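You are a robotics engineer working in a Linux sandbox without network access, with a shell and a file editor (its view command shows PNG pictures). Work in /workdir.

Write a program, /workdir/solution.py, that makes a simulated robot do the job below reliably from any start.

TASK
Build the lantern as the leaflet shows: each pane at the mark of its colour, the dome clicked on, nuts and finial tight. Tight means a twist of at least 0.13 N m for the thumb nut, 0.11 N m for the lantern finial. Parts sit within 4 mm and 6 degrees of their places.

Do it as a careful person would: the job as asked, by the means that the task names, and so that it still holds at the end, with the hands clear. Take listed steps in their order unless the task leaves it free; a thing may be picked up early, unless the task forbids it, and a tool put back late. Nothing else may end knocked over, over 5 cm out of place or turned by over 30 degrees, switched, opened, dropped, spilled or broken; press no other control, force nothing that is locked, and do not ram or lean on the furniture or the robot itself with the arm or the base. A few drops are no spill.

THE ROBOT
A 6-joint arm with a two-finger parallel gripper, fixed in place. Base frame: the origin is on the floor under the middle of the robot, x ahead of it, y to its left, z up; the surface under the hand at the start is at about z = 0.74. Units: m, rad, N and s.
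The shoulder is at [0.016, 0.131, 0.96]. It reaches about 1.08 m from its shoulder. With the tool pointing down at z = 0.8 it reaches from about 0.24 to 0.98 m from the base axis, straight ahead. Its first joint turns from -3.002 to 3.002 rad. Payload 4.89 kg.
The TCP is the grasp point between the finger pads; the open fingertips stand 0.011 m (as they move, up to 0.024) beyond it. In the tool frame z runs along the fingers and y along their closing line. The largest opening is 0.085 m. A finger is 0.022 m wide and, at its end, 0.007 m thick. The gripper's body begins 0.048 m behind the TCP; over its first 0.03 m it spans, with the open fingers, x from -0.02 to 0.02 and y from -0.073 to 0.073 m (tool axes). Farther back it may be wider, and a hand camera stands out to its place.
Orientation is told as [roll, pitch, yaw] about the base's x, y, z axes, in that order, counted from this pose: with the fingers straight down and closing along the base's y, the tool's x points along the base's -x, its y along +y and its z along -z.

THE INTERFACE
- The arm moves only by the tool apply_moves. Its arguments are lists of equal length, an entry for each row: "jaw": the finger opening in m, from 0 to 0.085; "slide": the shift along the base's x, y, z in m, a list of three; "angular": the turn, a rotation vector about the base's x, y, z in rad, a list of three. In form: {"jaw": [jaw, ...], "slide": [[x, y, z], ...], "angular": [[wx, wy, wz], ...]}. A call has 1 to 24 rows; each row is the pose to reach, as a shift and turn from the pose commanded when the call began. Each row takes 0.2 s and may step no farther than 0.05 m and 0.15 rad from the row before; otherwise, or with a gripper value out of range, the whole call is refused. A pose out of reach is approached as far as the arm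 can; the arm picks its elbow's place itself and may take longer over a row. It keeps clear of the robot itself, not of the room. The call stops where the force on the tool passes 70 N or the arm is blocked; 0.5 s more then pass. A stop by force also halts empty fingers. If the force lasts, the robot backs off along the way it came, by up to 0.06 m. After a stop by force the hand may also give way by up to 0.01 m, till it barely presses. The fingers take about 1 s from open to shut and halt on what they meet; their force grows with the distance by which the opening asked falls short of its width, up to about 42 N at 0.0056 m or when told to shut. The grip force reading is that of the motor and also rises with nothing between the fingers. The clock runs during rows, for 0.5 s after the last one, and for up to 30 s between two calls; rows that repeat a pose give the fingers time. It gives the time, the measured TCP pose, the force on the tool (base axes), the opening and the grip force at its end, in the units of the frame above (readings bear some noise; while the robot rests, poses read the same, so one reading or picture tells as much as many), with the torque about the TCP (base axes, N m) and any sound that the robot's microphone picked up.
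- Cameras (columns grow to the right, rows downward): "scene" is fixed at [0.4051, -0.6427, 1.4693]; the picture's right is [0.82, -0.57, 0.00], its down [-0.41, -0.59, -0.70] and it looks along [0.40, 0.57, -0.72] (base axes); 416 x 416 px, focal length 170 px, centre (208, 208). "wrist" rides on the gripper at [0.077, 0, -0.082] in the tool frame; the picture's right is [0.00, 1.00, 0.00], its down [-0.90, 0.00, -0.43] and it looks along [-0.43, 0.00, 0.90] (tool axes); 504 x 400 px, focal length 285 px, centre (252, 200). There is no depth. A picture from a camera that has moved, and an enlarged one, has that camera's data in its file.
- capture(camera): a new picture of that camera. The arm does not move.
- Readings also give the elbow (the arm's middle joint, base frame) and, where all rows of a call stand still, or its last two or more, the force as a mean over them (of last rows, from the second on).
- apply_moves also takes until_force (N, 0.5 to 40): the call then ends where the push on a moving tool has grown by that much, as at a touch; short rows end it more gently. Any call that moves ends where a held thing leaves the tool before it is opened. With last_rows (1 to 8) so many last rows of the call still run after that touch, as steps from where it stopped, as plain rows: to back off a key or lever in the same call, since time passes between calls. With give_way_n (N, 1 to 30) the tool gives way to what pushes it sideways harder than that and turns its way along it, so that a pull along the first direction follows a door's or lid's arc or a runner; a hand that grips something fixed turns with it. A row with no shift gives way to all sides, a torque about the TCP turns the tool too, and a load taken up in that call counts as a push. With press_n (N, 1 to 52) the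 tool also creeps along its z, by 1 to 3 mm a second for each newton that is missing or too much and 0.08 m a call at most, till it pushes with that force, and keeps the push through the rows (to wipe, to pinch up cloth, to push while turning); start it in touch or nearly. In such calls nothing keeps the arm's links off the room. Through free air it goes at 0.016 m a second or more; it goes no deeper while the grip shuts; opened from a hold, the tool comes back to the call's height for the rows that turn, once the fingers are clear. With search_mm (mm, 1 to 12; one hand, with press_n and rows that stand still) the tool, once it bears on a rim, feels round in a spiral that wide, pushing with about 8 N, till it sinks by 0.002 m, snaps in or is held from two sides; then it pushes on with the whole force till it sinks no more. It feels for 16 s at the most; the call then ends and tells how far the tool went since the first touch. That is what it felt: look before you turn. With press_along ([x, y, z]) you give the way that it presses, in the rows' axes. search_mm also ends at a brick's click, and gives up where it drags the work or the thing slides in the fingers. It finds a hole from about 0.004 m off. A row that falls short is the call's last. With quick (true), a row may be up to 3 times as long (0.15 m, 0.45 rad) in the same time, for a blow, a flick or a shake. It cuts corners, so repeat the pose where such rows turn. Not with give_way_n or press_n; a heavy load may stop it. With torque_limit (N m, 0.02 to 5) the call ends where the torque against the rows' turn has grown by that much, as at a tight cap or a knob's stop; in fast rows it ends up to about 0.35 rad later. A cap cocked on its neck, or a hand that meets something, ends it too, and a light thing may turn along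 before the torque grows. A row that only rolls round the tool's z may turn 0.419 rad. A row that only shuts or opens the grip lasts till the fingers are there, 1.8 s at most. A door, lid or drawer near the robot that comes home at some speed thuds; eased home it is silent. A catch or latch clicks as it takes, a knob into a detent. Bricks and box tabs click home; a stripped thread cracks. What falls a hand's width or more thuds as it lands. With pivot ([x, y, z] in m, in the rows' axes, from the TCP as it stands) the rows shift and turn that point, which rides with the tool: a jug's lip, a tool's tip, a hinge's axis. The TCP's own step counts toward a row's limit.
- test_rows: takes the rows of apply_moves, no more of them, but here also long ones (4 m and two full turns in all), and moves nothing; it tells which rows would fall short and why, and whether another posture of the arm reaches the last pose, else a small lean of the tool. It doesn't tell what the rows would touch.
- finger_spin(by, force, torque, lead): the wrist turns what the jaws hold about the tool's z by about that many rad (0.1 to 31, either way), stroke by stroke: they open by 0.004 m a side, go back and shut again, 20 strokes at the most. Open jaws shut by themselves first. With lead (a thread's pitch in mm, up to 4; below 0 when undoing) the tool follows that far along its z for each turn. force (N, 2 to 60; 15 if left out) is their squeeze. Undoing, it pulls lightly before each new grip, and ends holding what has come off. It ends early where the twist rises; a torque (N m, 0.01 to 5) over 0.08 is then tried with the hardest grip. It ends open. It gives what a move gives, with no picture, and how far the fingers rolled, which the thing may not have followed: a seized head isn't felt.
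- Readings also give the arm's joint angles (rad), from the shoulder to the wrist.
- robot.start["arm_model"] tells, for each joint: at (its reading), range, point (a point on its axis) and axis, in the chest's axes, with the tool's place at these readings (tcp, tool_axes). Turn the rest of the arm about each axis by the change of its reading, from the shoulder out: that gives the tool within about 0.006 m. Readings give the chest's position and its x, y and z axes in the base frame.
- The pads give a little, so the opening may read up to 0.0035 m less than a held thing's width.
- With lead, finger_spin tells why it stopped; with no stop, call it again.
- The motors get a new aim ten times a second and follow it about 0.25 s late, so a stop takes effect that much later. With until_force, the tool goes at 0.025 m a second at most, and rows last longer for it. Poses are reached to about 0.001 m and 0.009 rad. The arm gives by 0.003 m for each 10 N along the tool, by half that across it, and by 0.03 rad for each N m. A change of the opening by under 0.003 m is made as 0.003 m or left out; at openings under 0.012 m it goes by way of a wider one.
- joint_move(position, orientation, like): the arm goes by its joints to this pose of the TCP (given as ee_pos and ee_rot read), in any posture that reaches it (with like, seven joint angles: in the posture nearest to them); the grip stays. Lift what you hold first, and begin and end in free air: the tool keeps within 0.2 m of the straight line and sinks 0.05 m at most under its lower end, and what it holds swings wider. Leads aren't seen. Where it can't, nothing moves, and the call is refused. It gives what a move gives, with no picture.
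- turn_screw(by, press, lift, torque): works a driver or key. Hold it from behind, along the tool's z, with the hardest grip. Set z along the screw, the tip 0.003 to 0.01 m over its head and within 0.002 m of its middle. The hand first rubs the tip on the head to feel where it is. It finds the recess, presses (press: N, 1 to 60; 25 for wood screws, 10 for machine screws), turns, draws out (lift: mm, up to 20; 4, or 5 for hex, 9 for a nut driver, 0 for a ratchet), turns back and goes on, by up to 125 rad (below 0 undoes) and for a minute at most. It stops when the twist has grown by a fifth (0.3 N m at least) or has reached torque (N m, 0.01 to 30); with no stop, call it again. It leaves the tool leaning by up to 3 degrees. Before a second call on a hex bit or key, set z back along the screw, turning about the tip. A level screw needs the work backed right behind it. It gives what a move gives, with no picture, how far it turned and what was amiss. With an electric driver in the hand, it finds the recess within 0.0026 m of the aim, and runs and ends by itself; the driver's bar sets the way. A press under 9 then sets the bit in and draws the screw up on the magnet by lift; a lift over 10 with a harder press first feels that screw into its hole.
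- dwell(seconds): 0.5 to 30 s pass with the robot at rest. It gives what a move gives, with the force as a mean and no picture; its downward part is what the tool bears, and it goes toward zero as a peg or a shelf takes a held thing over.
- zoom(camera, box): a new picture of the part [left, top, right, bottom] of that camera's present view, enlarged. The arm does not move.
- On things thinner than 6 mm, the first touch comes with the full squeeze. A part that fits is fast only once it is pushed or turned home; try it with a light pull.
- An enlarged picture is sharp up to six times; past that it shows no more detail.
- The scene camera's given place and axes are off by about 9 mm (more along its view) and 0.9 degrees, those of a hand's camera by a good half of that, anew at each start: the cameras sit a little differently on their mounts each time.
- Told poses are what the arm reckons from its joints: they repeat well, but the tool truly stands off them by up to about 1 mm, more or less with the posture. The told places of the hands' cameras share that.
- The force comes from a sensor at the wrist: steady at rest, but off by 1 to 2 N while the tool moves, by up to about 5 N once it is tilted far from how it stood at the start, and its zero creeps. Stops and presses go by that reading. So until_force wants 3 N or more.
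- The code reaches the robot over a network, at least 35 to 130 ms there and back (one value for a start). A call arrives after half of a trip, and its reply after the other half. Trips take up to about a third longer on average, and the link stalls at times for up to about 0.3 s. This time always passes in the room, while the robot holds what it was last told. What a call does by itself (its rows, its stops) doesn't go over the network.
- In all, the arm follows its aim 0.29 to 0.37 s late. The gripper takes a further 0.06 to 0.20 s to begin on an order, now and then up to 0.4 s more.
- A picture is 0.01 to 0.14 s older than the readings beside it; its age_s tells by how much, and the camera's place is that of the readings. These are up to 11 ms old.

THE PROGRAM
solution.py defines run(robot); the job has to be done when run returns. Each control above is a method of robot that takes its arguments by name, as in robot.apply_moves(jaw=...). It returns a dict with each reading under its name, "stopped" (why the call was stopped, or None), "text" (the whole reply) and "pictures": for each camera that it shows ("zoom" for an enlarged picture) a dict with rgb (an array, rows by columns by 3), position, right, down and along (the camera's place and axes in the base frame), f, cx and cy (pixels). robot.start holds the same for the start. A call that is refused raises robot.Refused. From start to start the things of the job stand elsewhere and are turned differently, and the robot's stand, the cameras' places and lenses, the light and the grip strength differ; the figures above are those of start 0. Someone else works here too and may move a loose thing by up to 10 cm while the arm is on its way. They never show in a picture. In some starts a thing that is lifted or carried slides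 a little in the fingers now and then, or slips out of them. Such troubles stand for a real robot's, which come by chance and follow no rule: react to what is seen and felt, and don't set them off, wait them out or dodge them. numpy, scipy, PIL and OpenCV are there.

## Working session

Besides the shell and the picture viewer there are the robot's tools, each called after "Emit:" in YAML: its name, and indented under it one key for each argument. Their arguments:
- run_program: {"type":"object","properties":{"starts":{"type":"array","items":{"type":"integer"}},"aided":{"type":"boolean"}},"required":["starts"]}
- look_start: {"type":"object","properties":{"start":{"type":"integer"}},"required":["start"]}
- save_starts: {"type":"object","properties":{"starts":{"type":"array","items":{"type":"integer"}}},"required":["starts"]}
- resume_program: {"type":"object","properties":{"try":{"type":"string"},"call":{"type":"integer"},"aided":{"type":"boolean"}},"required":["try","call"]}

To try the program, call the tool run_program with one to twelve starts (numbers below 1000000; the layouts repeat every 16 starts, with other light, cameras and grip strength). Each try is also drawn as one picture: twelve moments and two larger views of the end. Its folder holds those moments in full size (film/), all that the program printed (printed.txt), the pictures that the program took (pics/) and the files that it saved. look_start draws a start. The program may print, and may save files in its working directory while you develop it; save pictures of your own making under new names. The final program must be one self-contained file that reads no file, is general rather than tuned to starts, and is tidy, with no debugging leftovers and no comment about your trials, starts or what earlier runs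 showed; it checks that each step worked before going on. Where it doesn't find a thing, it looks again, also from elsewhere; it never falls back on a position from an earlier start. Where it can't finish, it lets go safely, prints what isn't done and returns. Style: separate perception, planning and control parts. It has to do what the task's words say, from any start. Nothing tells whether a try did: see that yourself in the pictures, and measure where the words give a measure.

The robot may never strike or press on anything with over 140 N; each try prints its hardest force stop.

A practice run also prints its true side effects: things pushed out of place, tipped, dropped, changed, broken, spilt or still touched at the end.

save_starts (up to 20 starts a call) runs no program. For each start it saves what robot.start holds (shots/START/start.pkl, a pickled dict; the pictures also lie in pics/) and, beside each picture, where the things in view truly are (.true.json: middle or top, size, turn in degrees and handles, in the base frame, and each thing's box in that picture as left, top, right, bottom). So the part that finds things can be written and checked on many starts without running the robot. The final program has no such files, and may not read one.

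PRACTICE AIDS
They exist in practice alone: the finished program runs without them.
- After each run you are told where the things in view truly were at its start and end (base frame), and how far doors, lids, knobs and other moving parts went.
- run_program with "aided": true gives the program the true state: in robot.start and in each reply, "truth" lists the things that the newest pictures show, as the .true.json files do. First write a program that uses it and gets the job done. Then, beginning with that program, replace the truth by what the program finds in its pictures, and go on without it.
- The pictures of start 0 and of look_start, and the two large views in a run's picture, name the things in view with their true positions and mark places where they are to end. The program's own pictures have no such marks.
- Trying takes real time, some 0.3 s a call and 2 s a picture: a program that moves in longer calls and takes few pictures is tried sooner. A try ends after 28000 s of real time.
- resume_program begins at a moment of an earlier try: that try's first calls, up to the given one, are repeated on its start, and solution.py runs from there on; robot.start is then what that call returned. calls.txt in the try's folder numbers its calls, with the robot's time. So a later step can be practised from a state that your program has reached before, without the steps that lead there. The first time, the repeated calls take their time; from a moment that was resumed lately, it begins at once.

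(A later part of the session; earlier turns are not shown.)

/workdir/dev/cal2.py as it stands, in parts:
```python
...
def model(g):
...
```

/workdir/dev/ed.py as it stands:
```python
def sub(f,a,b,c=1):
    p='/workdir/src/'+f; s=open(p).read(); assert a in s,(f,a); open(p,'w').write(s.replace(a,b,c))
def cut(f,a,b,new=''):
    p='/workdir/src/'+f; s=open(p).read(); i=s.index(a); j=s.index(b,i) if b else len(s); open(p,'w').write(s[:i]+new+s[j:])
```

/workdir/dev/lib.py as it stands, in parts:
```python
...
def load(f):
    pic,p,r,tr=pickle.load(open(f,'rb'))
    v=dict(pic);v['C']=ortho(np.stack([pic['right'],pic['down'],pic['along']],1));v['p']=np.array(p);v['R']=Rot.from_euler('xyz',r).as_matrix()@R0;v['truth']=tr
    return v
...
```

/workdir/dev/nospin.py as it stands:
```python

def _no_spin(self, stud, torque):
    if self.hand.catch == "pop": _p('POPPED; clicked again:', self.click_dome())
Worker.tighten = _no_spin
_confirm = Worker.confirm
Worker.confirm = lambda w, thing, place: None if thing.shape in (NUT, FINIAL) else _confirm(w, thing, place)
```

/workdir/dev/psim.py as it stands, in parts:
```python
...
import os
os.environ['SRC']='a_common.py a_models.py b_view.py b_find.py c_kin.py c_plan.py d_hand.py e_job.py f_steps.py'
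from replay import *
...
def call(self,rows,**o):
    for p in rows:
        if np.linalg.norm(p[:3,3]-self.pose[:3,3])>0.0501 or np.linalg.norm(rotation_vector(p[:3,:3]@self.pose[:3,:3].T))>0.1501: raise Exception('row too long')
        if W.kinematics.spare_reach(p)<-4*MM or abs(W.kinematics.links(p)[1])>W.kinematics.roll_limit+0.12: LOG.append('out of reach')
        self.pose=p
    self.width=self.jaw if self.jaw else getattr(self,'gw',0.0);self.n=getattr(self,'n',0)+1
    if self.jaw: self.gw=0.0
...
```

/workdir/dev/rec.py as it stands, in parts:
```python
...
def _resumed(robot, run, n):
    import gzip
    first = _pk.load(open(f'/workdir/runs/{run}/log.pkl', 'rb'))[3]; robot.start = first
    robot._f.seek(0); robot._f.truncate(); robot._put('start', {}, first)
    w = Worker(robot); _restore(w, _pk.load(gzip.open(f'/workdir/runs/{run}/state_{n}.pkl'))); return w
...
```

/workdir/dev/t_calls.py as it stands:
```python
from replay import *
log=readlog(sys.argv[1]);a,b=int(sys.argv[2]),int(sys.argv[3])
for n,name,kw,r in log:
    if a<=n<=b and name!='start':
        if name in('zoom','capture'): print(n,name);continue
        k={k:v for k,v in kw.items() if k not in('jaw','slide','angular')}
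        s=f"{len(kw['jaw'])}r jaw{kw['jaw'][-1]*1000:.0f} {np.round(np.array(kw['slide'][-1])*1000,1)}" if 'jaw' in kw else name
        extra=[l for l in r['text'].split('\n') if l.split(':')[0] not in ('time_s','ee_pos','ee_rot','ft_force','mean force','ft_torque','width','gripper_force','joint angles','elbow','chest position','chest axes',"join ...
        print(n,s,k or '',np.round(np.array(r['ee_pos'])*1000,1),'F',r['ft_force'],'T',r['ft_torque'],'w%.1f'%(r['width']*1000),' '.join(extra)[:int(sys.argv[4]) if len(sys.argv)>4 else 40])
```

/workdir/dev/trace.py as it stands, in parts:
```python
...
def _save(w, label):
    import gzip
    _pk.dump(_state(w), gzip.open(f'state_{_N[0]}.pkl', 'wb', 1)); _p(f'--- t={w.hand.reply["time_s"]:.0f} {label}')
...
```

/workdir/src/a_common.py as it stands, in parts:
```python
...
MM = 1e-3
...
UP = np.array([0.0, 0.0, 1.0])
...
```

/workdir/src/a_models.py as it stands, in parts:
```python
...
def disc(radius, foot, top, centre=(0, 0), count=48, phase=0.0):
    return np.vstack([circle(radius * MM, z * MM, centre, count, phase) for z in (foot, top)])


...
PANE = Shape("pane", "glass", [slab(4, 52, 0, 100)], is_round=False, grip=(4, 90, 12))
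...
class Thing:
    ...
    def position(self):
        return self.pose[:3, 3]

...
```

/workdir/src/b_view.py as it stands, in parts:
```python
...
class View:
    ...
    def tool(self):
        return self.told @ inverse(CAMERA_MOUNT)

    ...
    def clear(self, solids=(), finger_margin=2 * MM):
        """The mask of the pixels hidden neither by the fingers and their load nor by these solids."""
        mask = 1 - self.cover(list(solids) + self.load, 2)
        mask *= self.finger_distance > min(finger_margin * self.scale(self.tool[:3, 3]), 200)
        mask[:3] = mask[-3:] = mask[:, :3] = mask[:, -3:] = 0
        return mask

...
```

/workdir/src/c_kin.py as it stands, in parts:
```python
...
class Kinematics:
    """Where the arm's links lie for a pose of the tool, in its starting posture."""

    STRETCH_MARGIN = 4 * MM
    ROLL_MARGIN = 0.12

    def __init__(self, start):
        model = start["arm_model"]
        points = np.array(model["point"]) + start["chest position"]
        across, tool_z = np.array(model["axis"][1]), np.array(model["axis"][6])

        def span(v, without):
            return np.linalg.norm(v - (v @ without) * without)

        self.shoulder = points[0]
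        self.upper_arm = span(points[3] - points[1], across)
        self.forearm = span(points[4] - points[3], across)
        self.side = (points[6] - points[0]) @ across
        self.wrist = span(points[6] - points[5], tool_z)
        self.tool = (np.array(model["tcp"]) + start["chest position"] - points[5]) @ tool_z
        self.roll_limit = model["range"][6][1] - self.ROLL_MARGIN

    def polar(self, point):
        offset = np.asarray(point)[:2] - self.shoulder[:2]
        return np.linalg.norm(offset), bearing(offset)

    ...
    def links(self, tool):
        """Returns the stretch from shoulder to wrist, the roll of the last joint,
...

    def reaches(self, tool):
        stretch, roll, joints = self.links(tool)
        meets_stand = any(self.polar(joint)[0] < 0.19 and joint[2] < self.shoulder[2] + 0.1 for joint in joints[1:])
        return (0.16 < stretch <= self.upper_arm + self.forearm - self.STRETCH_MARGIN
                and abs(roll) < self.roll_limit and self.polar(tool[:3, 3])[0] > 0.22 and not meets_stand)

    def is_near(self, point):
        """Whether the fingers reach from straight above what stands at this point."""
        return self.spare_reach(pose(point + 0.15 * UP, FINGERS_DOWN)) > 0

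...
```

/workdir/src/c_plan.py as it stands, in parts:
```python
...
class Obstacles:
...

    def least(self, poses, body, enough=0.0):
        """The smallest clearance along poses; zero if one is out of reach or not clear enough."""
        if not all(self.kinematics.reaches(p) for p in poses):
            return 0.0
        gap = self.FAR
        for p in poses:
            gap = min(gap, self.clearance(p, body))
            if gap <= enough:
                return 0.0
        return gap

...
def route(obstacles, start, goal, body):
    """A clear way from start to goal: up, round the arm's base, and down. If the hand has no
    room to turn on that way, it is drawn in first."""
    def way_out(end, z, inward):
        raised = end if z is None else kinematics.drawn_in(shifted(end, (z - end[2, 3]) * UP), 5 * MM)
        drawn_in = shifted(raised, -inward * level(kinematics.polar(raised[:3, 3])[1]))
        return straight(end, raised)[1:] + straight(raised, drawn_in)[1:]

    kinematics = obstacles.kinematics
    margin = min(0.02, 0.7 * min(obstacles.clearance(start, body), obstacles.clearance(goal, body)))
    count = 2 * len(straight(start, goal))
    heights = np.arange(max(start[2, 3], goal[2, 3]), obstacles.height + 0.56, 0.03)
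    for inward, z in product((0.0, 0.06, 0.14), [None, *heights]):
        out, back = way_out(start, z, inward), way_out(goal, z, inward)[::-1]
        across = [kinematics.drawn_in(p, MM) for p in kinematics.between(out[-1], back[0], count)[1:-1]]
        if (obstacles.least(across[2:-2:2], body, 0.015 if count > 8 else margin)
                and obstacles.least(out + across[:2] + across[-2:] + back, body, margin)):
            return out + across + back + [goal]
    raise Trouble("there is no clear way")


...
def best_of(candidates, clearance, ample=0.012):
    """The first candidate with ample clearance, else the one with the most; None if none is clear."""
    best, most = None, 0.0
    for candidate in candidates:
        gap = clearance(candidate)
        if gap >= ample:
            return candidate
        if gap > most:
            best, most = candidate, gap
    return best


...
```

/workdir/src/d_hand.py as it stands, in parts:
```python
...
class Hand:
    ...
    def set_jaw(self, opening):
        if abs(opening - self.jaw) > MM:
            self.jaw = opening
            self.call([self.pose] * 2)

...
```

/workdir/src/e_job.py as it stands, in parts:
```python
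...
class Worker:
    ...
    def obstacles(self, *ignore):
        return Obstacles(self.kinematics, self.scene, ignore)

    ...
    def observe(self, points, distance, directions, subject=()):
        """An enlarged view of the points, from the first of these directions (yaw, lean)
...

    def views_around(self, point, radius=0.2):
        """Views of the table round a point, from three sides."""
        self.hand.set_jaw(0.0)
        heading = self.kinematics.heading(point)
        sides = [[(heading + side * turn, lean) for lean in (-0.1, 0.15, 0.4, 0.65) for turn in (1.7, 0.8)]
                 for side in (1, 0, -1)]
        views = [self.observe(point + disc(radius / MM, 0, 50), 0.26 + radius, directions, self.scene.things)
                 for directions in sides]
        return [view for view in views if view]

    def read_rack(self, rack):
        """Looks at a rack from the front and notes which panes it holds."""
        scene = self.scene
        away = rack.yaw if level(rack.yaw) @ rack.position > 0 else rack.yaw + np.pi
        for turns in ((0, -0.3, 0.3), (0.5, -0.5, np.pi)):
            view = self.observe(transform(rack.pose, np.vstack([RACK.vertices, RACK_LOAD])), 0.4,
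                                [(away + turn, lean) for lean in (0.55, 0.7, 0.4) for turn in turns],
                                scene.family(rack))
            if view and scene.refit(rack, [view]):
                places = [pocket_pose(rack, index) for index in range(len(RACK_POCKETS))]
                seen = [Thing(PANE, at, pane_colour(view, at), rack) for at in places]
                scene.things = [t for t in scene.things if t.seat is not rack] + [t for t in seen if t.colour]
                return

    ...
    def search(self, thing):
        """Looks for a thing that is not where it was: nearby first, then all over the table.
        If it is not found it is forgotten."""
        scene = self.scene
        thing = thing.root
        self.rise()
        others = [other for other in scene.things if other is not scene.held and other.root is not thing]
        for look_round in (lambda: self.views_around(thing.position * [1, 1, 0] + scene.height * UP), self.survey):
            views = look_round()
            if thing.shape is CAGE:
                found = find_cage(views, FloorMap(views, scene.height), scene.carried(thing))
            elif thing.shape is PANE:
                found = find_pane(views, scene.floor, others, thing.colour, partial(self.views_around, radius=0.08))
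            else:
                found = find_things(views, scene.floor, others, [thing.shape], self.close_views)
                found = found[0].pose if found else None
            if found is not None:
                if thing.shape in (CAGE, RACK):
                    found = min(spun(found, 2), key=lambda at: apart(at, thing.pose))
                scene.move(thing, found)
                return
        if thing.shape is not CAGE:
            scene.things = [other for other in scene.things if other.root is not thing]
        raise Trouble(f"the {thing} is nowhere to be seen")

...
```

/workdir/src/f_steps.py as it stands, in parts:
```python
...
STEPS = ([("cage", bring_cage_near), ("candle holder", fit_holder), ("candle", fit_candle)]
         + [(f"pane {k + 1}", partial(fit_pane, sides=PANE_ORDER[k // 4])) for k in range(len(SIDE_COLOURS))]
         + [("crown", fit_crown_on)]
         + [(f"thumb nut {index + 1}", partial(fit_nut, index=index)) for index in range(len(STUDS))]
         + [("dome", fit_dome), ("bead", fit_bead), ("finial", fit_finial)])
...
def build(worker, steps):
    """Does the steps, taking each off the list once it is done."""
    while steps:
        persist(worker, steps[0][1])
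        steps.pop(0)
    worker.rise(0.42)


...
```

```bash
cd /workdir/dev && cat replay.py | head -50; python3 - <<'EOF'
import pickle
L=pickle.load(open('/workdir/runs/041_start90/log.pkl','rb')) if 0 else None
f=open('/workdir/runs/041_start90/log.pkl','rb')
out=[]
while True:
    try: out.append(pickle.load(f))
    except EOFError: break
for e in out:
    if e[0] in (376,377,379): print(e[0],e[1],e[3].get('joint angles'),e[3].get('ee_rot'))
EOF
```

```text
import pickle,sys,time,glob,os
exec(''.join(open('/workdir/src/'+f).read() for f in os.environ.get('SRC','a_common.py a_models.py b_view.py b_find.py c_kin.py c_plan.py d_hand.py').split()))
np.set_printoptions(precision=4,suppress=True,linewidth=170)
def readlog(run):
    out=[];f=open(f'/workdir/runs/{run}/log.pkl','rb')
    while True:
        try: out.append(pickle.load(f))
        except Exception: return out
def getviews(log,cam):
    V=[];w=0.085
    for n,name,kw,r in log:
        if name=='note': continue
        w=r.get('width',w)
        if name in('capture','zoom') and kw['camera']=='wrist':
            v=View(r['pictures']['zoom' if name=='zoom' else 'wrist'],cam,w);v.n=n;v.name=name;V.append(v)
    return V
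def truths(log):
    T={}
    for n,name,kw,r in log:
        if name=='note': continue
        for t in r.get('truth') or []: T[(t['name'],tuple(t['centre']))]=t
    return list(T.values())
def draw(view,edges,sc=1,reach=3,gamma=1.3):
    im=(255*(view.rgb/255.)**(1/gamma)).astype(np.uint8);im=cv2.resize(im,None,fx=sc,fy=sc,interpolation=cv2.INTER_CUBIC)
    for e in edges:
        if e.view is not view or not len(e.points): continue
        px,ok=e.measure(reach);ex=view.project(e.points)
        for p,o,x in zip(px,ok,ex):
            cv2.circle(im,tuple((x*sc-.5).round().astype(int).tolist()),1,(255,255,255) if o else (255,0,255),-1)
            if o and np.linalg.norm(p-x)>1.2: cv2.circle(im,tuple((p*sc-.5).round().astype(int).tolist()),1,(255,0,0),-1)
    return im
def show(ims,cols,name='v'):
    H=max(i.shape[0] for i in ims);W=max(i.shape[1] for i in ims)
    ims=[np.pad(i,((0,H-i.shape[0]),(0,W-i.shape[1]),(0,0))) for i in ims]
    while len(ims)%cols: ims.append(ims[0]*0)
    cv2.imwrite(f'/workdir/dev/{name}.png',np.vstack([np.hstack(ims[i:i+cols]) for i in range(0,len(ims),cols)])[:,:,::-1])
import gzip
SH={s.name:s for s in (STUD,CAGE,CROWN,RACK,PANE,HOLDER,CANDLE,NUT,BEAD,FINIAL,DOME)}
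def state(run,n=None):
    fs=sorted(glob.glob(f'/workdir/runs/{run}/state_*.pkl'),key=lambda f:int(f.split('_')[-1][:-4]))
    if n is not None: fs=[f for f in fs if int(f.split('_')[-1][:-4])<=n][-1:]
    d=pickle.load(gzip.open(fs[0]));cam=Camera();cam.__dict__.update(d['camera']);sc=Scene(d['height'])
    sc.things=[Thing(SH[n],p,c) for n,p,c,_ in d['things']]
    for t,e in zip(sc.things,d['things']): t.seat=None if e[3] is None else sc.things[e[3]]
    sc.held=None if d['held'] is None else sc.things[d['held']];sc.hold=d['hold']
    sc.floor=FloorMap([],sc.height);sc.floor.__dict__.update(d['floor'])
    return cam,sc
def floorim(floor,things):
    im=np.zeros(floor.bare.shape+(3,),np.uint8);im[floor.bare]=(40,70,130);im[floor.covered]=(200,160,40);im[(floor.shown>0)&~floor.bare&~floor.covered]=80
    for s in [s for f in things for s in f.solids]+[floor.leaflet]:
376 apply_moves [0.218, 0.464, 0.0, 1.553, 2.011, 1.573, -2.128] [0.005, -0.002, 2.344]
377 apply_moves [0.271, 0.677, 0.0, 1.21, 1.885, 1.573, -2.936] [0.002, -0.002, -3.077]
379 apply_moves [0.271, 0.634, 0.0, 1.089, 1.721, 1.573, -2.934] [0.002, -0.002, -3.077]
```

```bash
cd /workdir/dev && python3 t_calls.py 041_start93 268 290 150; cat t_show.py; python3 t_show.py 041_start93 "[268,277,279,281,284,286,288,290]" 1 4
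```

```text
268 capture
269 4r jaw22 [ -0.1  -0.7 -12.7]  [601.5 601.7 881.6] F [-0.2, -0.2, 0.2] T [0.01, -0.02, 0.02] w22.0 
270 2r jaw22 [ 0.6  0.7 -0.1]  [602.6 602.6 881.2] F [-0.1, -0.2, 0.3] T [0.02, -0.01, 0.01] w22.0 
271 9r jaw22 [ -0.5  -0.2 -31.7] {'until_force': 6.0} [602.  602.5 849.6] F [0.3, -0.6, 0.1] T [0.06, 0.05, 0.02] w22.0 
272 4r jaw22 [ 0.1 -0.1 -0.1]  [602.  602.4 849.7] F [0.1, -0.5, 0.2] T [0.05, 0.03, 0.02] w22.0 
273 2r jaw0 [0. 0. 0.]  [602.  602.4 849.7] F [0.2, -0.4, 0.1] T [0.03, 0.03, 0.03] w4.1 
274 6r jaw0 [ 0.  0. 34.]  [602.  602.5 883.4] F [-0.2, -0.2, -0.1] T [0.01, -0.01, -0.01] w0.0 stopped in row 6: the held thing left the tool; the commanded pose is now the measured one
275 7r jaw0 [  0.    0.  116.3]  [ 602.1  602.9 1000. ] F [0.2, -0.3, -0.2] T [0.03, 0.04, -0.01] w0.0 
276 16r jaw0 [-60.    0.  -43.9]  [541.6 602.7 956.3] F [1.8, 0.9, -0.9] T [-0.12, 0.13, -0.1] w0.0 
277 zoom
278 7r jaw0 [  5.  -23.    0.1]  [547.4 579.5 956.1] F [2.6, 0.7, -1.1] T [-0.07, 0.22, 0.0] w0.0 
279 zoom
280 10r jaw0 [-0.1 47.2 -0. ]  [546.3 626.8 955.9] F [0.4, 0.6, -0.8] T [-0.1, -0.03, -0.07] w0.0 
281 zoom
282 5r jaw0 [ 0.   0.  43.9]  [546.5 626.8 999.6] F [0.4, 0.3, -1.5] T [-0.08, -0.06, -0.06] w0.0 
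283 18r jaw0 [ 49.7 -85.1 131.8]  [ 596.6  541.5 1131.9] F [0.8, -0.2, -0.2] T [0.01, 0.13, 0.01] w0.0 
284 zoom
285 10r jaw0 [-42.3  23.2  -0.8]  [ 554.8  564.9 1130.7] F [0.5, -0.1, -0.2] T [0.03, 0.07, 0.01] w0.0 
286 zoom
287 17r jaw0 [63.5 11.2  4.1]  [ 617.3  576.4 1134.9] F [0.1, -0.5, 0.5] T [0.05, 0.01, 0.02] w0.0 
288 zoom
289 21r jaw0 [-161.9 -720.5    4.8]  [ 455.7 -144.6 1139.5] F [-0.1, -0.7, 0.4] T [0.1, 0.0, 0.0] w0.0 
290 capture
from replay import *
run=sys.argv[1];log=readlog(run);cam=Camera();V=getviews(log,cam)
sel=eval(sys.argv[2]);sc=float(sys.argv[3]);cols=int(sys.argv[4])
ims=[]
for v in (V[sel] if isinstance(sel,slice) else [v for v in V if v.n in sel]):
    im=cv2.resize(v.rgb.astype(np.uint8),None,fx=sc,fy=sc,interpolation=cv2.INTER_AREA);cv2.putText(im,str(v.n),(3,12),0,.45,(255,255,255),1);ims.append(im)
show(ims,cols);print(len(V))
129
```

View /workdir/dev/v.png

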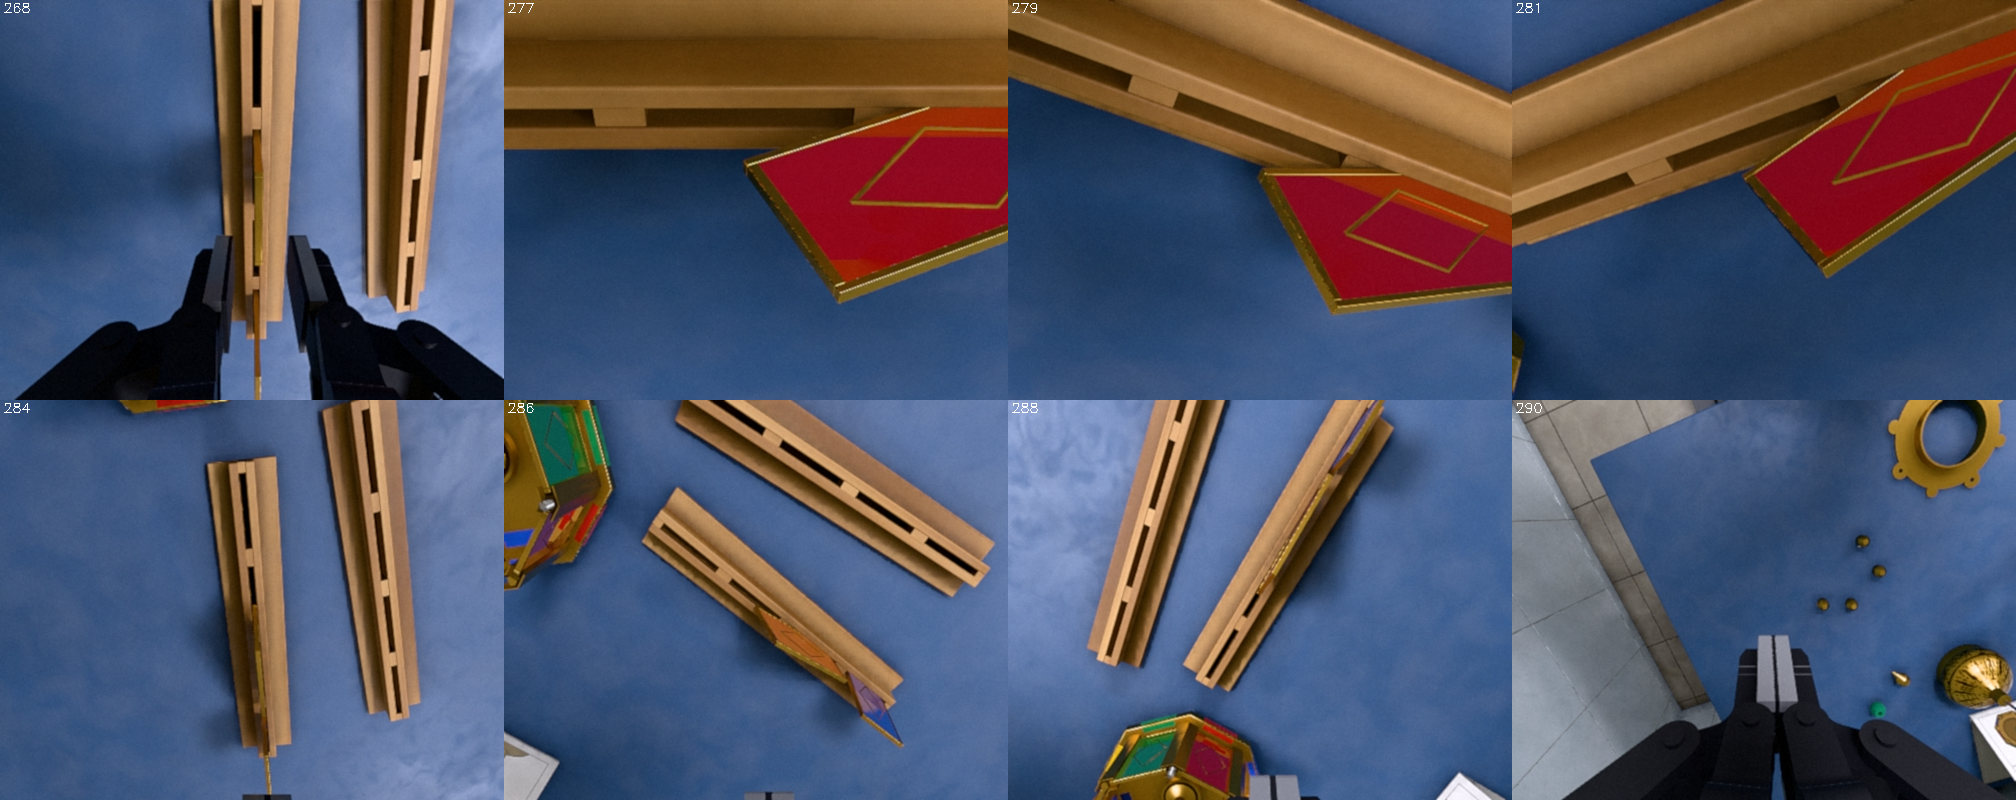

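```bash
cd /workdir/dev && cat rec.py x6.py x3.py | head -120
```

```text
import pickle as _pk, time as _tm, os as _os, traceback as _tb
np.set_printoptions(precision=4, suppress=True, linewidth=170)
_N = [0]; _T = {}
class _Rec:
    def __init__(s, robot):
        s._r = robot; s.start = robot.start; s.Refused = robot.Refused
        s._f = open('log.pkl', 'wb'); s._put('start', {}, robot.start)
    def _put(s, name, kw, r):
        _pk.dump((_N[0], name, kw, r), s._f); s._f.flush()
        if r.get('truth'): _T['now'] = r['truth']; _T.setdefault('all', {}).update({(t['name'], tuple(t['centre'])): t for t in r['truth']})
    def __getattr__(s, name):
        fn = getattr(s._r, name)
        def call(**kw):
            r = fn(**kw); _N[0] += 1; s._put(name, kw, r); return r
        return call
_SH = {s.name: s for s in (STUD, CAGE, CROWN, RACK, PANE, HOLDER, CANDLE, NUT, BEAD, FINIAL, DOME)}
def _state(w):
    sc = w.scene; ix = lambda t: None if t is None else sc.things.index(t)
    fl = None if sc.floor is None else dict(sc.floor.__dict__)
    return dict(things=[(t.shape.name, t.pose, t.colour, ix(t.seat)) for t in sc.things], held=ix(sc.held), hold=sc.hold,
                height=sc.height, floor=fl, camera=dict(w.camera.__dict__), bias=w.hand.bias, jaw=w.hand.jaw, catch=w.hand.catch, reply=w.hand.reply, n=_N[0], grasp=w.grasp and dict(w.grasp.__dict__))
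def _restore(w, d):
    sc = w.scene; sc.things = [Thing(_SH[n], p, c) for n, p, c, _ in d['things']]
    for t, e in zip(sc.things, d['things']): t.seat = None if e[3] is None else sc.things[e[3]]
    sc.held = None if d['held'] is None else sc.things[d['held']]; sc.hold = d['hold']; sc.height = d['height']
    sc.floor = FloorMap([], sc.height); sc.floor.__dict__.update(d['floor'] or {}); w.camera.__dict__.update(d['camera'])
    for k in ('walls', 'leaflet', 'top', 'inside', 'covered'): sc.floor.__dict__.pop(k, None)
    w.grasp = d.get('grasp') and Grasp(**d['grasp'])
    w.hand.catch = d.get('catch'); w.hand.bias = d['bias']; w.hand.jaw = d['jaw']; w.hand.read(d['reply']); _N[0] = d['n']
def _save(w, label):
    import gzip
    _pk.dump(_state(w), gzip.open(f'state_{_N[0]}.pkl', 'wb', 1)); print(f'--- [{_N[0]}] t={w.hand.reply["time_s"]:.0f} {label}')
def _resumed(robot, run, n):
    import gzip
    first = _pk.load(open(f'/workdir/runs/{run}/log.pkl', 'rb'))[3]; robot.start = first
    robot._f.seek(0); robot._f.truncate(); robot._put('start', {}, first)
    w = Worker(robot); _restore(w, _pk.load(gzip.open(f'/workdir/runs/{run}/state_{n}.pkl'))); return w
def _wrap(cls, name, before=None, after=None):
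    holder = cls if cls is not None else None
    fn = getattr(cls, name) if cls is not None else globals()[name]
    def f(*a, **k):
        if before: before(*a, **k)
        r = fn(*a, **k)
        if after: after(r, *a, **k)
        return r
    setattr(cls, name, f) if cls is not None else globals().__setitem__(name, f)

def run(robot):
    worker = _resumed(robot, '036_start65', 442); scene = worker.scene; hand = worker.hand
    Worker.click_dome = lambda w: True
    build(worker, STEPS[16:18])
    stud = scene.on(scene.all(DOME)[0])[0]
    worker.fetch(next_part(worker, FINIAL))
    worker.place(stud, spun(on_axis(stud, STUD.height - THREAD_ENTRY)), THREAD_ENTRY + MM, 4 * MM)
    def tell(label):
        _p(label, _mm(hand.pose[:3, 3]), hand.force, repr(hand.heard), hand.reply['stopped'] and 'stopped', [(t['name'][-6:], t['centre'][2]) for t in _T['now'] if t['name'][-4:] in ('dome', 'cage', 'nial', 'rown')])
    def pull_test():
        z = hand.pose
        hand.go(shifted(z, 8 * MM * UP), 2 * MM); tell('pulled')
        hand.go(z, 2 * MM); tell('back')
    tell('placed'); pull_test()
    hand.feel(drawn_back(hand.pose, -0.021), 28, MM); tell('push28'); hand.ease_off(); pull_test()
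    hand.feel(drawn_back(hand.pose, -0.021), 38, MM); tell('push38'); hand.ease_off(); pull_test()
    hand.call([hand.pose] * 10, press_n=35); tell('press35'); hand.ease_off(); pull_test()
    z = hand.pose
    hand.call([shifted(z, 0.012 * UP)] * 3, quick=True); tell('jerk')
    hand.go(z, 2 * MM); tell('back'); pull_test()
    hand.feel(drawn_back(hand.pose, -0.021), 38, MM); tell('push38'); hand.ease_off(); pull_test()
    _save(worker, 'end')

def run(robot):
    worker = _resumed(robot, '036_start65', 442); scene = worker.scene; hand = worker.hand
    crown, dome = scene.all(CROWN)[0], next_part(worker, DOME)
    worker.fetch(dome)
    worker.place(crown, spun(on_axis(crown, CROWN_PLATE)), CROWN.height - CROWN_PLATE, 6 * MM)
    for rep in range(2):
        for f in (7, 10, 13, 16, 20, 24, 28, 33, 38):
            hand.feel(shifted(hand.pose, -0.019 * UP), f, 0.85 * MM); _p('push', f, _mm(hand.pose[:3, 3]), hand.force, repr(hand.heard[:12]))
            if 'snap' in hand.heard: break
        for f in (5, 7, 10, 13, 16, 20):
            hand.feel(shifted(hand.pose, 0.009 * UP), f, 0.85 * MM); _p('pull', f, _mm(hand.pose[:3, 3]), hand.force, repr(hand.heard[:12]), hand.reply['stopped'])
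            if 'pop' in hand.heard or not hand.reply['stopped']: break
        hand.feel(shifted(hand.pose, -0.015 * UP), 4, 0.85 * MM)
    hand.feel(shifted(hand.pose, -0.019 * UP), 35, 0.85 * MM); _p('push', 35, _mm(hand.pose[:3, 3]), hand.force, repr(hand.heard[:12]), hand.reply['stopped'])
    _save(worker, 'end')
```

```bash
cd /workdir && cat src/b_view.py
```

```text
# ======================================================================
# Perception
# ======================================================================

def ramp(x, zero, one):
    return np.clip((x - zero) / (one - zero), 0, 1).astype(np.float32)


def sample(image, pixels):
    """Interpolated values of an image at an array of (column, row) places."""
    flat = np.clip(pixels.reshape(-1, 2) - 0.5, -9, 9999).astype(np.float32)
    count = len(flat)
    flat = np.vstack([flat, np.zeros((1000 - count % 1000, 2), np.float32)]).reshape(-1, 1000, 2)
    values = cv2.remap(image, flat, None, cv2.INTER_LINEAR, borderMode=cv2.BORDER_REPLICATE)
    return values.reshape((-1,) + image.shape[2:])[:count].reshape(pixels.shape[:-1] + image.shape[2:])


class Camera:
    """What is learnt about a camera: how it truly sits, and how blue it shows the table."""

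    def __init__(self):
        self.correction = np.eye(4)
        self.table_blueness = 0.17

    def learn_table_colour(self, views):
        values = np.concatenate([view.blueness()[view.rgb[..., 2] > 40][::7] for view in views])
        self.table_blueness = np.median(values[values > 0.08])


class View:
    """One picture, with its geometry and its colour maps."""

    def __init__(self, picture, camera, opening=None):
        self.rgb = np.asarray(picture["rgb"], np.uint8)
        self.f, self.centre = picture["f"], np.array([picture["cx"], picture["cy"]])
        u, _, vt = np.linalg.svd(np.stack([picture[k] for k in ("right", "down", "along")], axis=1))
        self.told = pose(picture["position"], u @ vt)
        self.size = np.array(self.rgb.shape[1::-1])
        self.camera, self.opening = camera, opening
        self.load = []      # the solids of a held part

    @property
    def pose(self):
        return self.told @ self.camera.correction

    @property
    def tool(self):
        return self.told @ inverse(CAMERA_MOUNT)

    def project(self, points, camera_pose=None):
        q = transform(inverse(self.pose if camera_pose is None else camera_pose), points)
        return self.centre + self.f * q[..., :2] / np.maximum(q[..., 2:], 5 * MM)

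    def on_plane(self, pixels, z):
        rays = np.c_[(pixels - self.centre) / self.f, np.ones(len(pixels))] @ self.pose[:3, :3].T
        eye = self.pose[:3, 3]
        return eye + rays * ((z - eye[2]) / np.minimum(rays[:, 2:], -0.05))

    def scale(self, point):
        """Pixels per metre at that point."""
        return self.f / max(transform(inverse(self.pose), point)[2], 0.02)

    def cover(self, solids, margin=0):
        """The mask of the pixels that these solids hide."""
        mask = np.zeros(self.rgb.shape[:2], np.uint8)
        for solid in solids:
            corners = np.clip(self.project(solid) - 0.5, -4000, 4000).round().astype(np.int32)
            cv2.fillConvexPoly(mask, cv2.convexHull(corners), 1)
        if margin:
            mask = cv2.dilate(mask, cv2.getStructuringElement(cv2.MORPH_ELLIPSE, (2 * margin + 1,) * 2))
        return mask.astype(np.float32)

    @cached_property
    def finger_distance(self):
        """For each pixel, how many pixels it is from the fingers."""
        fingers = self.cover([transform(self.tool, solid) for solid in finger_solids(self.opening)])
        distance = cv2.distanceTransform(1 - fingers.astype(np.uint8), cv2.DIST_L2, 3)
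        return np.minimum(distance, 255).astype(np.uint8)

    def clear(self, solids=(), finger_margin=2 * MM):
        """The mask of the pixels hidden neither by the fingers and their load nor by these solids."""
        mask = 1 - self.cover(list(solids) + self.load, 2)
        mask *= self.finger_distance > min(finger_margin * self.scale(self.tool[:3, 3]), 200)
        mask[:3] = mask[-3:] = mask[:, :3] = mask[:, -3:] = 0
        return mask

    def smooth(self):
        return cv2.GaussianBlur(self.rgb.astype(np.float32), (0, 0), 0.8)

    def blueness(self):
        r, g, b = cv2.split(self.smooth())
        rest = np.maximum(r, g)
        return (b - rest) / (b + rest + 16)

    @cached_property
    def maps(self):
        r, g, b = cv2.split(self.smooth())
        blueness, usual = self.blueness(), self.camera.table_blueness
        warmth = (r - b) / (r + b + 16)
        hue = (g - b) / np.maximum(r - b, 1)    # 0 for red, 1 for yellow
        bluish = ramp(blueness, 0.25 * usual, 0.6 * usual)
        blue = ramp(blueness, 1.7 * usual, 2.1 * usual)
        green = ramp((g - r) / (g + r + 16), 0.05, 0.2) * ramp(blueness, 0.04, -0.02)
        warm = ramp(warmth, 0.0, 0.15)
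        table = bluish * (1 - blue)
        most, least = np.maximum(np.maximum(r, g), b), np.minimum(np.minimum(r, g), b)
        tinted = ramp((most - least) / (most + 16), 0.15, 0.35)
        maps = {
            "table": table, "part": 1 - table, "bluish": bluish, "blue": blue, "green": green,
            "red": ramp(warmth, 0.15, 0.3) * ramp(hue, 0.52, 0.37),
            "yellow": ramp(warmth, 0.25, 0.45) * ramp(hue, 0.55, 0.7) * (1 - green),
            "brass": warm * ramp(hue, 0.3, 0.45) * (1 - green),
            "wood": warm * (1 - green), "steel": 1 - tinted, "tinted": tinted,
            "wax": (1 - bluish) * (1 - warm) * (1 - green) * ramp(g, 35, 60)}
        return {name: (255 * values + 0.5).astype(np.uint8) for name, values in maps.items()}

    def likeness(self, name, pixels=None):
        """How much these pixels, or all, look like the table, a part, a material or a colour: 0 to 1."""
        return (self.maps[name] if pixels is None else sample(self.maps[name], pixels)) / np.float32(255)


@dataclass
class Edges:
    """Points on a model's edges as one view should show them."""
    view: View
    points: np.ndarray      # in the base frame
    normals: np.ndarray     # outward, in the picture
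    sides: tuple = None     # what is expected inside and outside the edge, if that is known
    mirrors: bool = False   # whether the inside may mirror the outside

    def where(self, keep):
        return replace(self, points=self.points[keep], normals=self.normals[keep])

    def within(self, mask):
        """The points that the mask leaves, thinned out where they crowd."""
        kept = self.where(sample(mask, self.view.project(self.points)) > 0.9)
        cells = (self.view.project(kept.points) // 2).astype(int)
        return kept.where(np.unique(cells, axis=0, return_index=True)[1])

    def evidence(self, shifts, gap):
        """For each shift of the model, how many points have the expected two sides."""
        pixels = self.view.project(self.points + shifts[:, None])
        step = gap * self.normals
        if self.sides is None:
            left, here, right = sample(self.view.smooth(), np.stack([pixels - step, pixels, pixels + step]))
            return ramp((abs(left - here) + abs(right - here)).max(axis=2), 4, 20).sum(axis=1)
        inner, outer = self.sides
        return (self.view.likeness(inner, pixels - step) * self.view.likeness(outer, pixels + step)).sum(axis=1)

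    def measure(self, reach):
        """The best edge along each normal: its pixel, and whether there is one."""
        expected = self.view.project(self.points)
        steps = np.arange(-np.ceil(reach) - 5, np.ceil(reach) + 5.1, 0.5)
        line = expected[:, None] + steps[:, None] * self.normals[:, None]
        along = self.normals[:, None, ::-1] * [1, -1]
        colours = sample(self.view.rgb.astype(np.float32), np.stack([line - along, line, line + along])).mean(axis=0)
        slope = 2 * np.linalg.norm(ndimage.gaussian_filter1d(colours, 2, axis=1, order=1), axis=2)
        support = 1.0
        if self.sides:
            inner, outer = (ndimage.uniform_filter1d(self.view.likeness(side, line), 5, axis=1)
                            for side in self.sides)
            support = np.maximum(inner[:, 4:-16], 0.4 * self.mirrors) * outer[:, 16:-4]
        before, here, after = slope[:, 9:-11], slope[:, 10:-10], slope[:, 11:-9]
        offsets = steps[10:-10]
        is_edge = (here >= before) & (here > after) & (here > 2.5) & (support > 0.3)
        score = is_edge * support * np.sqrt(here) / (1 + (offsets / (reach + 1)) ** 2)
        best = (np.arange(len(score)), score.argmax(axis=1))
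        bend = np.minimum(before[best] - 2 * here[best] + after[best], -1e-6)
        offset = offsets[best[1]] + np.clip(0.25 * (before[best] - after[best]) / bend, -0.5, 0.5)
        return expected + offset[:, None] * self.normals, is_edge[best]


class Contour:
    """The outline of a convex solid in a view."""

    def __init__(self, view, solid):
        pixels = view.project(solid)
        order = cv2.convexHull(pixels.astype(np.float32), returnPoints=False)[:, 0]
        self.corners, self.pixels = solid[order], pixels[order]
        sides = np.roll(self.pixels, -1, axis=0) - self.pixels
        self.lengths = np.linalg.norm(sides, axis=1) + 1e-9
        self.normals = unit(sides[:, ::-1] * [1, -1])

    def contains(self, pixels):
        return (pixels @ self.normals.T < (self.pixels * self.normals).sum(axis=1)).all(axis=1)

    def samples(self, spacing):
        ends = np.cumsum(self.lengths)
        at = np.arange(spacing / 2, ends[-1], spacing)
        side = np.searchsorted(ends, at)
        left = ((ends[side] - at) / self.lengths[side])[:, None]
        following = np.roll(self.corners, -1, axis=0)
        return left * self.corners[side] + (1 - left) * following[side], self.normals[side]


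CLOSE_SCALE = 1.3 / MM     # from this scale on, a picture shows creases and reflections


def edge_spacing(view, shape, at):
    return np.clip(view.scale(at[:3, 3]) * max(shape.radius, shape.height / 2) / 30, 2.0, 4.0)


def outline_edges(view, shape, at, sides=("part", "table")):
    """The silhouette of a shape."""
    spacing = edge_spacing(view, shape, at)
    contours = [Contour(view, transform(at, solid)) for solid in shape.solids]
    points, normals = [], []
    for contour in contours:
        p, n = contour.samples(spacing)
        outside = view.project(p) + 0.3 * n
        keep = ~np.any([other.contains(outside) for other in contours], axis=0)
        points.append(p[keep])
        normals.append(n[keep])
    for rims in shape.windows:
        pair = [Contour(view, transform(at, rim)) for rim in rims]
        for contour, other in (pair, pair[::-1]):
            p, n = contour.samples(spacing)
            keep = other.contains(view.project(p))
            points.append(p[keep])
            normals.append(-n[keep])
    return Edges(view, np.vstack(points), np.vstack(normals), sides,
                 shape.finish == "brass" and view.scale(at[:3, 3]) > CLOSE_SCALE)


def crease_edges(view, shape, at):
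    """The creases of a shape that it turns to the camera."""
    spacing = edge_spacing(view, shape, at)
    points, normals = [np.zeros((0, 3))], [np.zeros((0, 2))]
    for line in shape.creases:
        steps = np.diff(view.project(transform(at, line)), axis=0)
        marks = np.r_[0, np.cumsum(np.linalg.norm(steps, axis=1) + 1e-9)]
        count = max(6, int(marks[-1] / spacing))
        places = (np.arange(count) + 0.5) / count * marks[-1]
        points.append(np.stack([np.interp(places, marks, line[:, k]) for k in range(3)], axis=1))
        normals.append(unit(steps[np.searchsorted(marks, places) - 1, ::-1] * [1, -1]))
    points = np.vstack(points)
    hidden = is_hidden(points, (inverse(at) @ view.pose)[:3, 3], shape.planes)
    return Edges(view, transform(at, points), np.vstack(normals)).where(~hidden)


def visible_edges(view, shape, at, blockers):
    """The silhouette and creases of a shape before any background. blockers holds the
    planes of the solids that may hide it."""
    frame = np.pad(np.ones(view.size[::-1] - 6, np.float32), 3)
    both = [outline_edges(view, shape, at, None).within(frame), crease_edges(view, shape, at).within(frame)]
    return [edges.where(~is_hidden(edges.points, view.pose[:3, 3], blockers)) for edges in both]


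def mark_edges(view, at, clear):
    """The borders of the cage's marks; the yellow ones differ too little from brass."""
    result = []
    for colour, looks in (("red", "red"), ("green", "green"), ("blue", "bluish")):
        points, normals = [], []
        for side in np.flatnonzero(np.array(SIDE_COLOURS) == colour):
            for radius, half_x, half_y in MARKS:
                mark = box((radius - half_x, radius + half_x), (-half_y, half_y), [FLOOR_HEIGHT])
                mark = transform(at @ standing((0, 0, 0), side * 45 * DEG), mark)
                p, n = Contour(view, mark).samples(2.5 * MM * view.scale(mark[0]))
                points.append(p)
                normals.append(n)
        result.append(Edges(view, np.vstack(points), np.vstack(normals), (looks, "brass")).within(clear))
    return result


def motion(twist):
    return pose(twist[3:], rotation(twist[:3]))


def solve(residuals, x, spread, tolerance, weight):
    """Robust Gauss-Newton steps. spread is how far each unknown is expected to be from
    zero; an unknown with no spread stays fixed."""
    x, free = x.copy(), np.flatnonzero(spread)
    for _ in range(4):
        r = residuals(x)
        slopes = np.stack([(residuals(x + 1e-6 * np.eye(len(x))[k]) - r) / 1e-6 for k in free], 1)
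        w = weight / (1 + (r / tolerance) ** 2) ** 2
        prior = 1 / spread[free] ** 2
        x[free] -= np.linalg.solve(slopes.T @ (w[:, None] * slopes) + np.diag(prior),
                                   slopes.T @ (w * r) + prior * x[free])
    return x


@dataclass
class Fit:
    pose: np.ndarray
    share: float    # of the model's visible edge points, those that the pictures bear out
    count: int      # and their number


def fit_edges(edges_at, start, spread, reach, frame=None):
    """Moves a model till its edges lie on those of the pictures.

    edges_at(pose) gives the model's Edges. spread holds the expected turns and shifts
    in frame (by default the base's axes at the model's origin). reach is how far the
    edges may be off at first."""
    frame = pose(start[:3, 3]) if frame is None else frame
    twist, current, share, count = np.zeros(6), start, 0.0, 0
    for distance in np.geomspace(reach, 0.7 * MM, 4):
        matches, total = [], 0
        for edges in edges_at(current):
            total += len(edges.points)
            if len(edges.points):
                scale = edges.view.scale(current[:3, 3])
                pixels, found = edges.measure(max(2.0, distance * scale))
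                matches.append((edges.view, transform(inverse(current), edges.points[found]),
                                pixels[found], edges.normals[found] / max(1.0, 0.4 * MM * scale),
                                min(distance * scale, distance / (0.4 * MM))))
        found = sum(len(match[1]) for match in matches)
        if found < 8:
            return Fit(start, 0.0, 0)

        def moved(x):
            return frame @ motion(x) @ inverse(frame) @ start

        def residuals(x):
            at = moved(x)
            return np.concatenate([((view.project(transform(at, points)) - pixels) * n).sum(axis=1)
                                   for view, points, pixels, n, _ in matches])

        tolerance = max(1.2, 0.7 * max(match[4] for match in matches))
        twist = solve(residuals, twist, np.array(spread, float), tolerance, min(1.0, 80 / found))
        current, count = moved(twist), int((abs(residuals(twist)) < 1.2).sum())
        share = count / total
    return Fit(current, share, count)


def best_shift(edges, centre, shifts, step):
    """Of these shifts, about step apart, the one that the pictures bear out best, and
    the share of the edge points that do."""
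    edges = [e for e in edges if len(e.points)]
    if not edges:
        return np.zeros(3), 0.0
    votes = sum(e.evidence(shifts, max(1.5, 0.8 * step * e.view.scale(centre))) for e in edges)
    share = votes / sum(len(e.points) for e in edges)
    lengths = np.linalg.norm(shifts, axis=1)
    best = np.argmax(share - 0.02 * lengths / max(lengths.max(), step))
    return shifts[best], share[best]


def fit_level(edges_at, guesses, radius, turns, finest=1.5 * MM):
    """Fits a model at a known height, within radius of one of the guesses."""
    step = max(radius / 6, finest)
    grid = np.arange(-round(radius / step), round(radius / step) + 1) * step
    tried = [(best_shift(edges_at(at), at[:3, 3], box(grid, grid, [0]), step), at) for at in guesses]
    (shift, _), at = max(tried, key=lambda entry: entry[0][1])
    return fit_edges(edges_at, shifted(at, shift), (0, 0, 10 * DEG * turns, 0.02, 0.02, 0), 1.5 * step + MM)


def fit_on_table(views, shape, guesses, radius, hidden_by=()):
    """Fits the best of these poses of a shape that rests on the table."""
    masks = [view.clear(hidden_by) for view in views]

    def edges_at(at):
        edges = [outline_edges(view, shape, at).within(clear) for view, clear in zip(views, masks)]
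        return edges + [crease_edges(view, shape, at).within(clear) for view, clear in zip(views, masks)
                        if view.scale(at[:3, 3]) > CLOSE_SCALE]

    return fit_level(edges_at, guesses, radius, not shape.is_round or lean_of(guesses[0]) > 20 * DEG)


def fit_raised(view, shape, guess, radius, hidden_by=()):
    """Fits a shape that stands on the lantern."""
    blockers, clear = [planes_of(solid) for solid in hidden_by], view.clear()

    def edges_at(at):
        return [edges.within(clear) for edges in visible_edges(view, shape, at, blockers)]

    if shape is not STUD:
        return fit_level(edges_at, [guess], radius, not shape.is_round, 0.5 * MM)
    # A stud's thread is full of edges; its grey colour tells its outline from them.
    outline, tip = edges_at(guess)
    grid = np.arange(-radius, radius, 0.3 * MM)
    shift, _ = best_shift([outline, tip] + 2 * [replace(outline, sides=("steel", "tinted"))],
                          guess[:3, 3], box(grid, grid, [0]), 0.4 * MM)
    return fit_edges(edges_at, shifted(guess, shift), (0, 0, 0, 0.02, 0.02, 0), 0.7 * MM)


def fit_cage(views, guesses, radius, hidden_by=(), carried=()):
    """Fits the best of these poses of the cage by its marks. hidden_by holds solids
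    that stay where they are, carried those that go with the cage, in its frame."""
    def edges_at(at):
        own = [transform(at, solid) for solid in CAGE.solids[1:] + list(carried)]
        return [e for view in views for e in mark_edges(view, at, view.clear(own + list(hidden_by)))]

    return fit_level(edges_at, guesses, radius, True)


def calibrate(camera, views, cage_pose):
    """Finds how the hand camera truly sits from views of the cage from many sides.
    Returns the cage's refined pose."""
    matches = []
    for view in views:
        fit = fit_cage([view], [cage_pose @ standing((0, 0, 0), a * DEG) for a in (-3, 0, 3)], 0.02)
        clear = view.clear([transform(fit.pose, s) for s in CAGE.solids[1:]], 8 * MM)
        fit = fit_edges(lambda at: mark_edges(view, at, clear), fit.pose, [0.05] * 3 + [0.02] * 3, 2 * MM)
        parts = [(e.points, e.normals) + e.measure(2.5) for e in mark_edges(view, fit.pose, clear)
                 if len(e.points)]
        if fit.count >= 60:
            points, normals, pixels, found = (np.concatenate(p) for p in zip(*parts))
            matches.append((view, transform(inverse(fit.pose), points[found]), pixels[found], normals[found]))
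    if len(matches) < len(views) - 1:
        raise Trouble("the cage's marks do not show")

    def cage_at(x):
        return pose(x[6:9]) @ cage_pose @ standing((0, 0, 0), x[9])

    def errors(x):
        return [((view.project(transform(cage_at(x), points), view.told @ motion(x[:6])) - pixels)
                 * normals).sum(axis=1) for view, points, pixels, normals in matches]

    x, spread = np.zeros(10), np.array([0.01] * 3 + [4 * MM] * 3 + [0.02, 0.02, 0, 0.1])
    for tolerance in (50, 10, 3):
        x = solve(lambda y: np.concatenate(errors(y)), x, spread, tolerance, 0.2)
    if max(np.percentile(abs(e), 70) / view.scale(cage_pose[:3, 3])
           for e, (view, *_) in zip(errors(x), matches)) > 0.8 * MM:
        raise Trouble("the views of the cage disagree")
    camera.correction = motion(x[:6])
    return cage_at(x)
```

```bash
cd /workdir/dev && python3 - <<'EOF'
from ed import *
sub('c_kin.py',"""    ROLL_MARGIN = 0.12
""","""    ROLL_MARGIN = 0.15
""")
sub('c_kin.py',"""        self.roll_limit = model["range"][6][1] - self.ROLL_MARGIN
""","""        self.roll_limit = model["range"][6][1]
""")
cut('c_kin.py',"    def reaches(self, tool):","    def is_near(",'''    def reaches(self, tool, care=1.0):
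        """Whether the arm reaches a pose; care scales the margins that it keeps to its limits."""
        stretch, roll, joints = self.links(tool)
        meets_stand = any(self.polar(joint)[0] < 0.17 + 0.02 * care and joint[2] < self.shoulder[2] + 0.1
                          for joint in joints[1:])
        return (0.16 < stretch <= self.upper_arm + self.forearm - care * self.STRETCH_MARGIN
                and abs(roll) < self.roll_limit - care * self.ROLL_MARGIN
                and self.polar(tool[:3, 3])[0] > 0.21 + 0.01 * care and not meets_stand)

''')
sub('c_plan.py',"""    def least(self, poses, body, enough=0.0):""","""    def least(self, poses, body, enough=0.0, care=1.0):""")
sub('c_plan.py',"""self.kinematics.reaches(p) for p in poses""","""self.kinematics.reaches(p, care) for p in poses""")
sub('c_plan.py',"""        if (obstacles.least(across[2:-2:2], body, 0.015 if count > 8 else margin)
                and obstacles.least(out + across[:2] + across[-2:] + back, body, margin)):""",
"""        if (obstacles.least(across[2:-2:2], body, 0.015 if count > 8 else margin, care=0.3)
                and obstacles.least(out + across[:2] + across[-2:] + back, body, margin, care=0.3)):""")
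sub('c_plan.py',"""    \"\"\"The first candidate with ample clearance, else the one with the most; None if none is clear.\"\"\"""",
"""    \"\"\"The first candidate with ample clearance, else the first with about the most; None if none is clear.\"\"\"""")
sub('c_plan.py',"        if gap > most:","        if gap > 1.1 * most:")
cut('e_job.py',"    def views_around(self","    def read_rack(",'''    def views_around(self, point, radius=0.2, leans=(-0.1, 0.15, 0.4, 0.65), turns=(1.7, 0.8)):
        """Views of the table round a point, from three sides."""
        self.hand.set_jaw(0.0)
        heading = self.kinematics.heading(point)
        sides = [[(heading + side * turn, lean) for lean in leans for turn in turns] for side in (1, 0, -1)]
        views = [self.observe(point + disc(radius / MM, 0, 50), 0.26 + radius, directions, self.scene.things)
                 for directions in sides]
        return [view for view in views if view]

    def pane_views(self, point, radius=0.08):
        """Views from above and from aslant, so that some show a pane's face however it stands."""
        return self.views_around(point, radius) + self.views_around(point, radius, (0.55, 0.4, 0.7), (1.0, 0.6))

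''')
sub('e_job.py',"""        for look_round in (lambda: self.views_around(thing.position * [1, 1, 0] + scene.height * UP), self.survey):
""","""        nearby = self.pane_views if thing.shape is PANE else self.views_around
        for look_round in (partial(nearby, np.r_[thing.position[:2], scene.height], 0.2), self.survey):
""")
sub('e_job.py',"""thing.colour, partial(self.views_around, radius=0.08))""","""thing.colour, self.pane_views)""")
EOF
sed -i 's/W.kinematics.roll_limit+0.12/W.kinematics.roll_limit/' psim.py
cat > x7.py <<'EOF'

def run(robot):
    worker = _resumed(robot, '041_start93', 265)
    build(worker, STEPS[9:11]); _save(worker, 'end')
EOF
cd .. && ./build.sh dev/nospin.py\ dev/x7.py; ls runs | tail -3; head -5 runs/041_start93/calls.txt; sed -n '264,268p' runs/041_start93/calls.txt | cut -c1-100
```

```text
041_start90
041_start93
041_start94
1 2.1 s apply_moves
2 6.5 s apply_moves
3 6.7 s capture
4 9.0 s apply_moves
5 9.1 s capture
264 515.8 s apply_moves
265 515.9 s zoom
266 517.3 s apply_moves
267 522.5 s apply_moves
268 522.6 s capture
```

Emit:
resume_program:
  try: "041_start93"
  call: 265
  aided: true

```text
start 93: the program ran to its end; ended at 688 s after 88 calls; force stops 0; side effects: none; picture: runs/042_start93/film.png
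truly, at the start (base frame, m): lantern cage middle [0.643, 0.366, 0.807], turned -89.0 degrees; lantern pane middle [0.467, 0.71, 0.798], turned 9.0 degrees; lantern pane middle [0.479, 0.639, 0.798], turned 9.0 degrees; lantern pane middle [0.49, 0.568, 0.798], turned 9.0 degrees; lantern pane middle [0.502, 0.497, 0.798], turned 9.0 degrees; lantern pane middle [0.604, 0.745, 0.798], turned -1.0 degrees; lantern pane middle [0.603, 0.673, 0.798], turned -1.0 degrees; lantern pane middle [0.603, 0.601, 0.798], turned -1.0 degrees; lantern pane middle [0.602, 0.529, 0.798], turned -1.0 degrees; candle holder middle [0.702, 0.623, 0.774], turned 125.0 degrees; short candle middle [0.505, 0.318, 0.769], turned 33.0 degrees; lantern crown middle [0.39, 0.173, 0.75], turned -4.0 degrees; lantern bead middle [0.822, -0.046, 0.752], turned -161.0 degrees; thumb nut middle [0.556, 0.025, 0.751], turned 109.0 degrees; thumb nut middle [0.497, 0.012, 0.751], turned -166.0 degrees; thumb nut middle [0.596, -0.035, 0.751], turned -107.0 degrees
truly, at the end (base frame, m): lantern cage middle [0.643, 0.366, 0.807], turned -89.0 degrees; lantern pane middle [0.696, 0.314, 0.81], turned -44.0 degrees; lantern pane middle [0.642, 0.44, 0.81], turned -89.0 degrees; lantern pane middle [0.591, 0.313, 0.81], turned -134.0 degrees; lantern pane middle [0.569, 0.366, 0.81], turned 1.0 degrees; lantern pane middle [0.696, 0.419, 0.81], turned -135.0 degrees; lantern pane middle [0.718, 0.366, 0.81], turned 1.0 degrees; lantern pane middle [0.644, 0.292, 0.81], turned -89.0 degrees; lantern pane middle [0.589, 0.417, 0.81], turned -44.0 degrees; candle holder middle [0.643, 0.366, 0.794], turned 96.0 degrees; short candle middle [0.643, 0.365, 0.839], turned 34.0 degrees; lantern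 crown middle [0.39, 0.173, 0.75], turned -4.0 degrees; lantern bead middle [0.822, -0.046, 0.752], turned -161.0 degrees; lantern dome middle [0.804, 0.135, 0.804], turned -16.0 degrees
```

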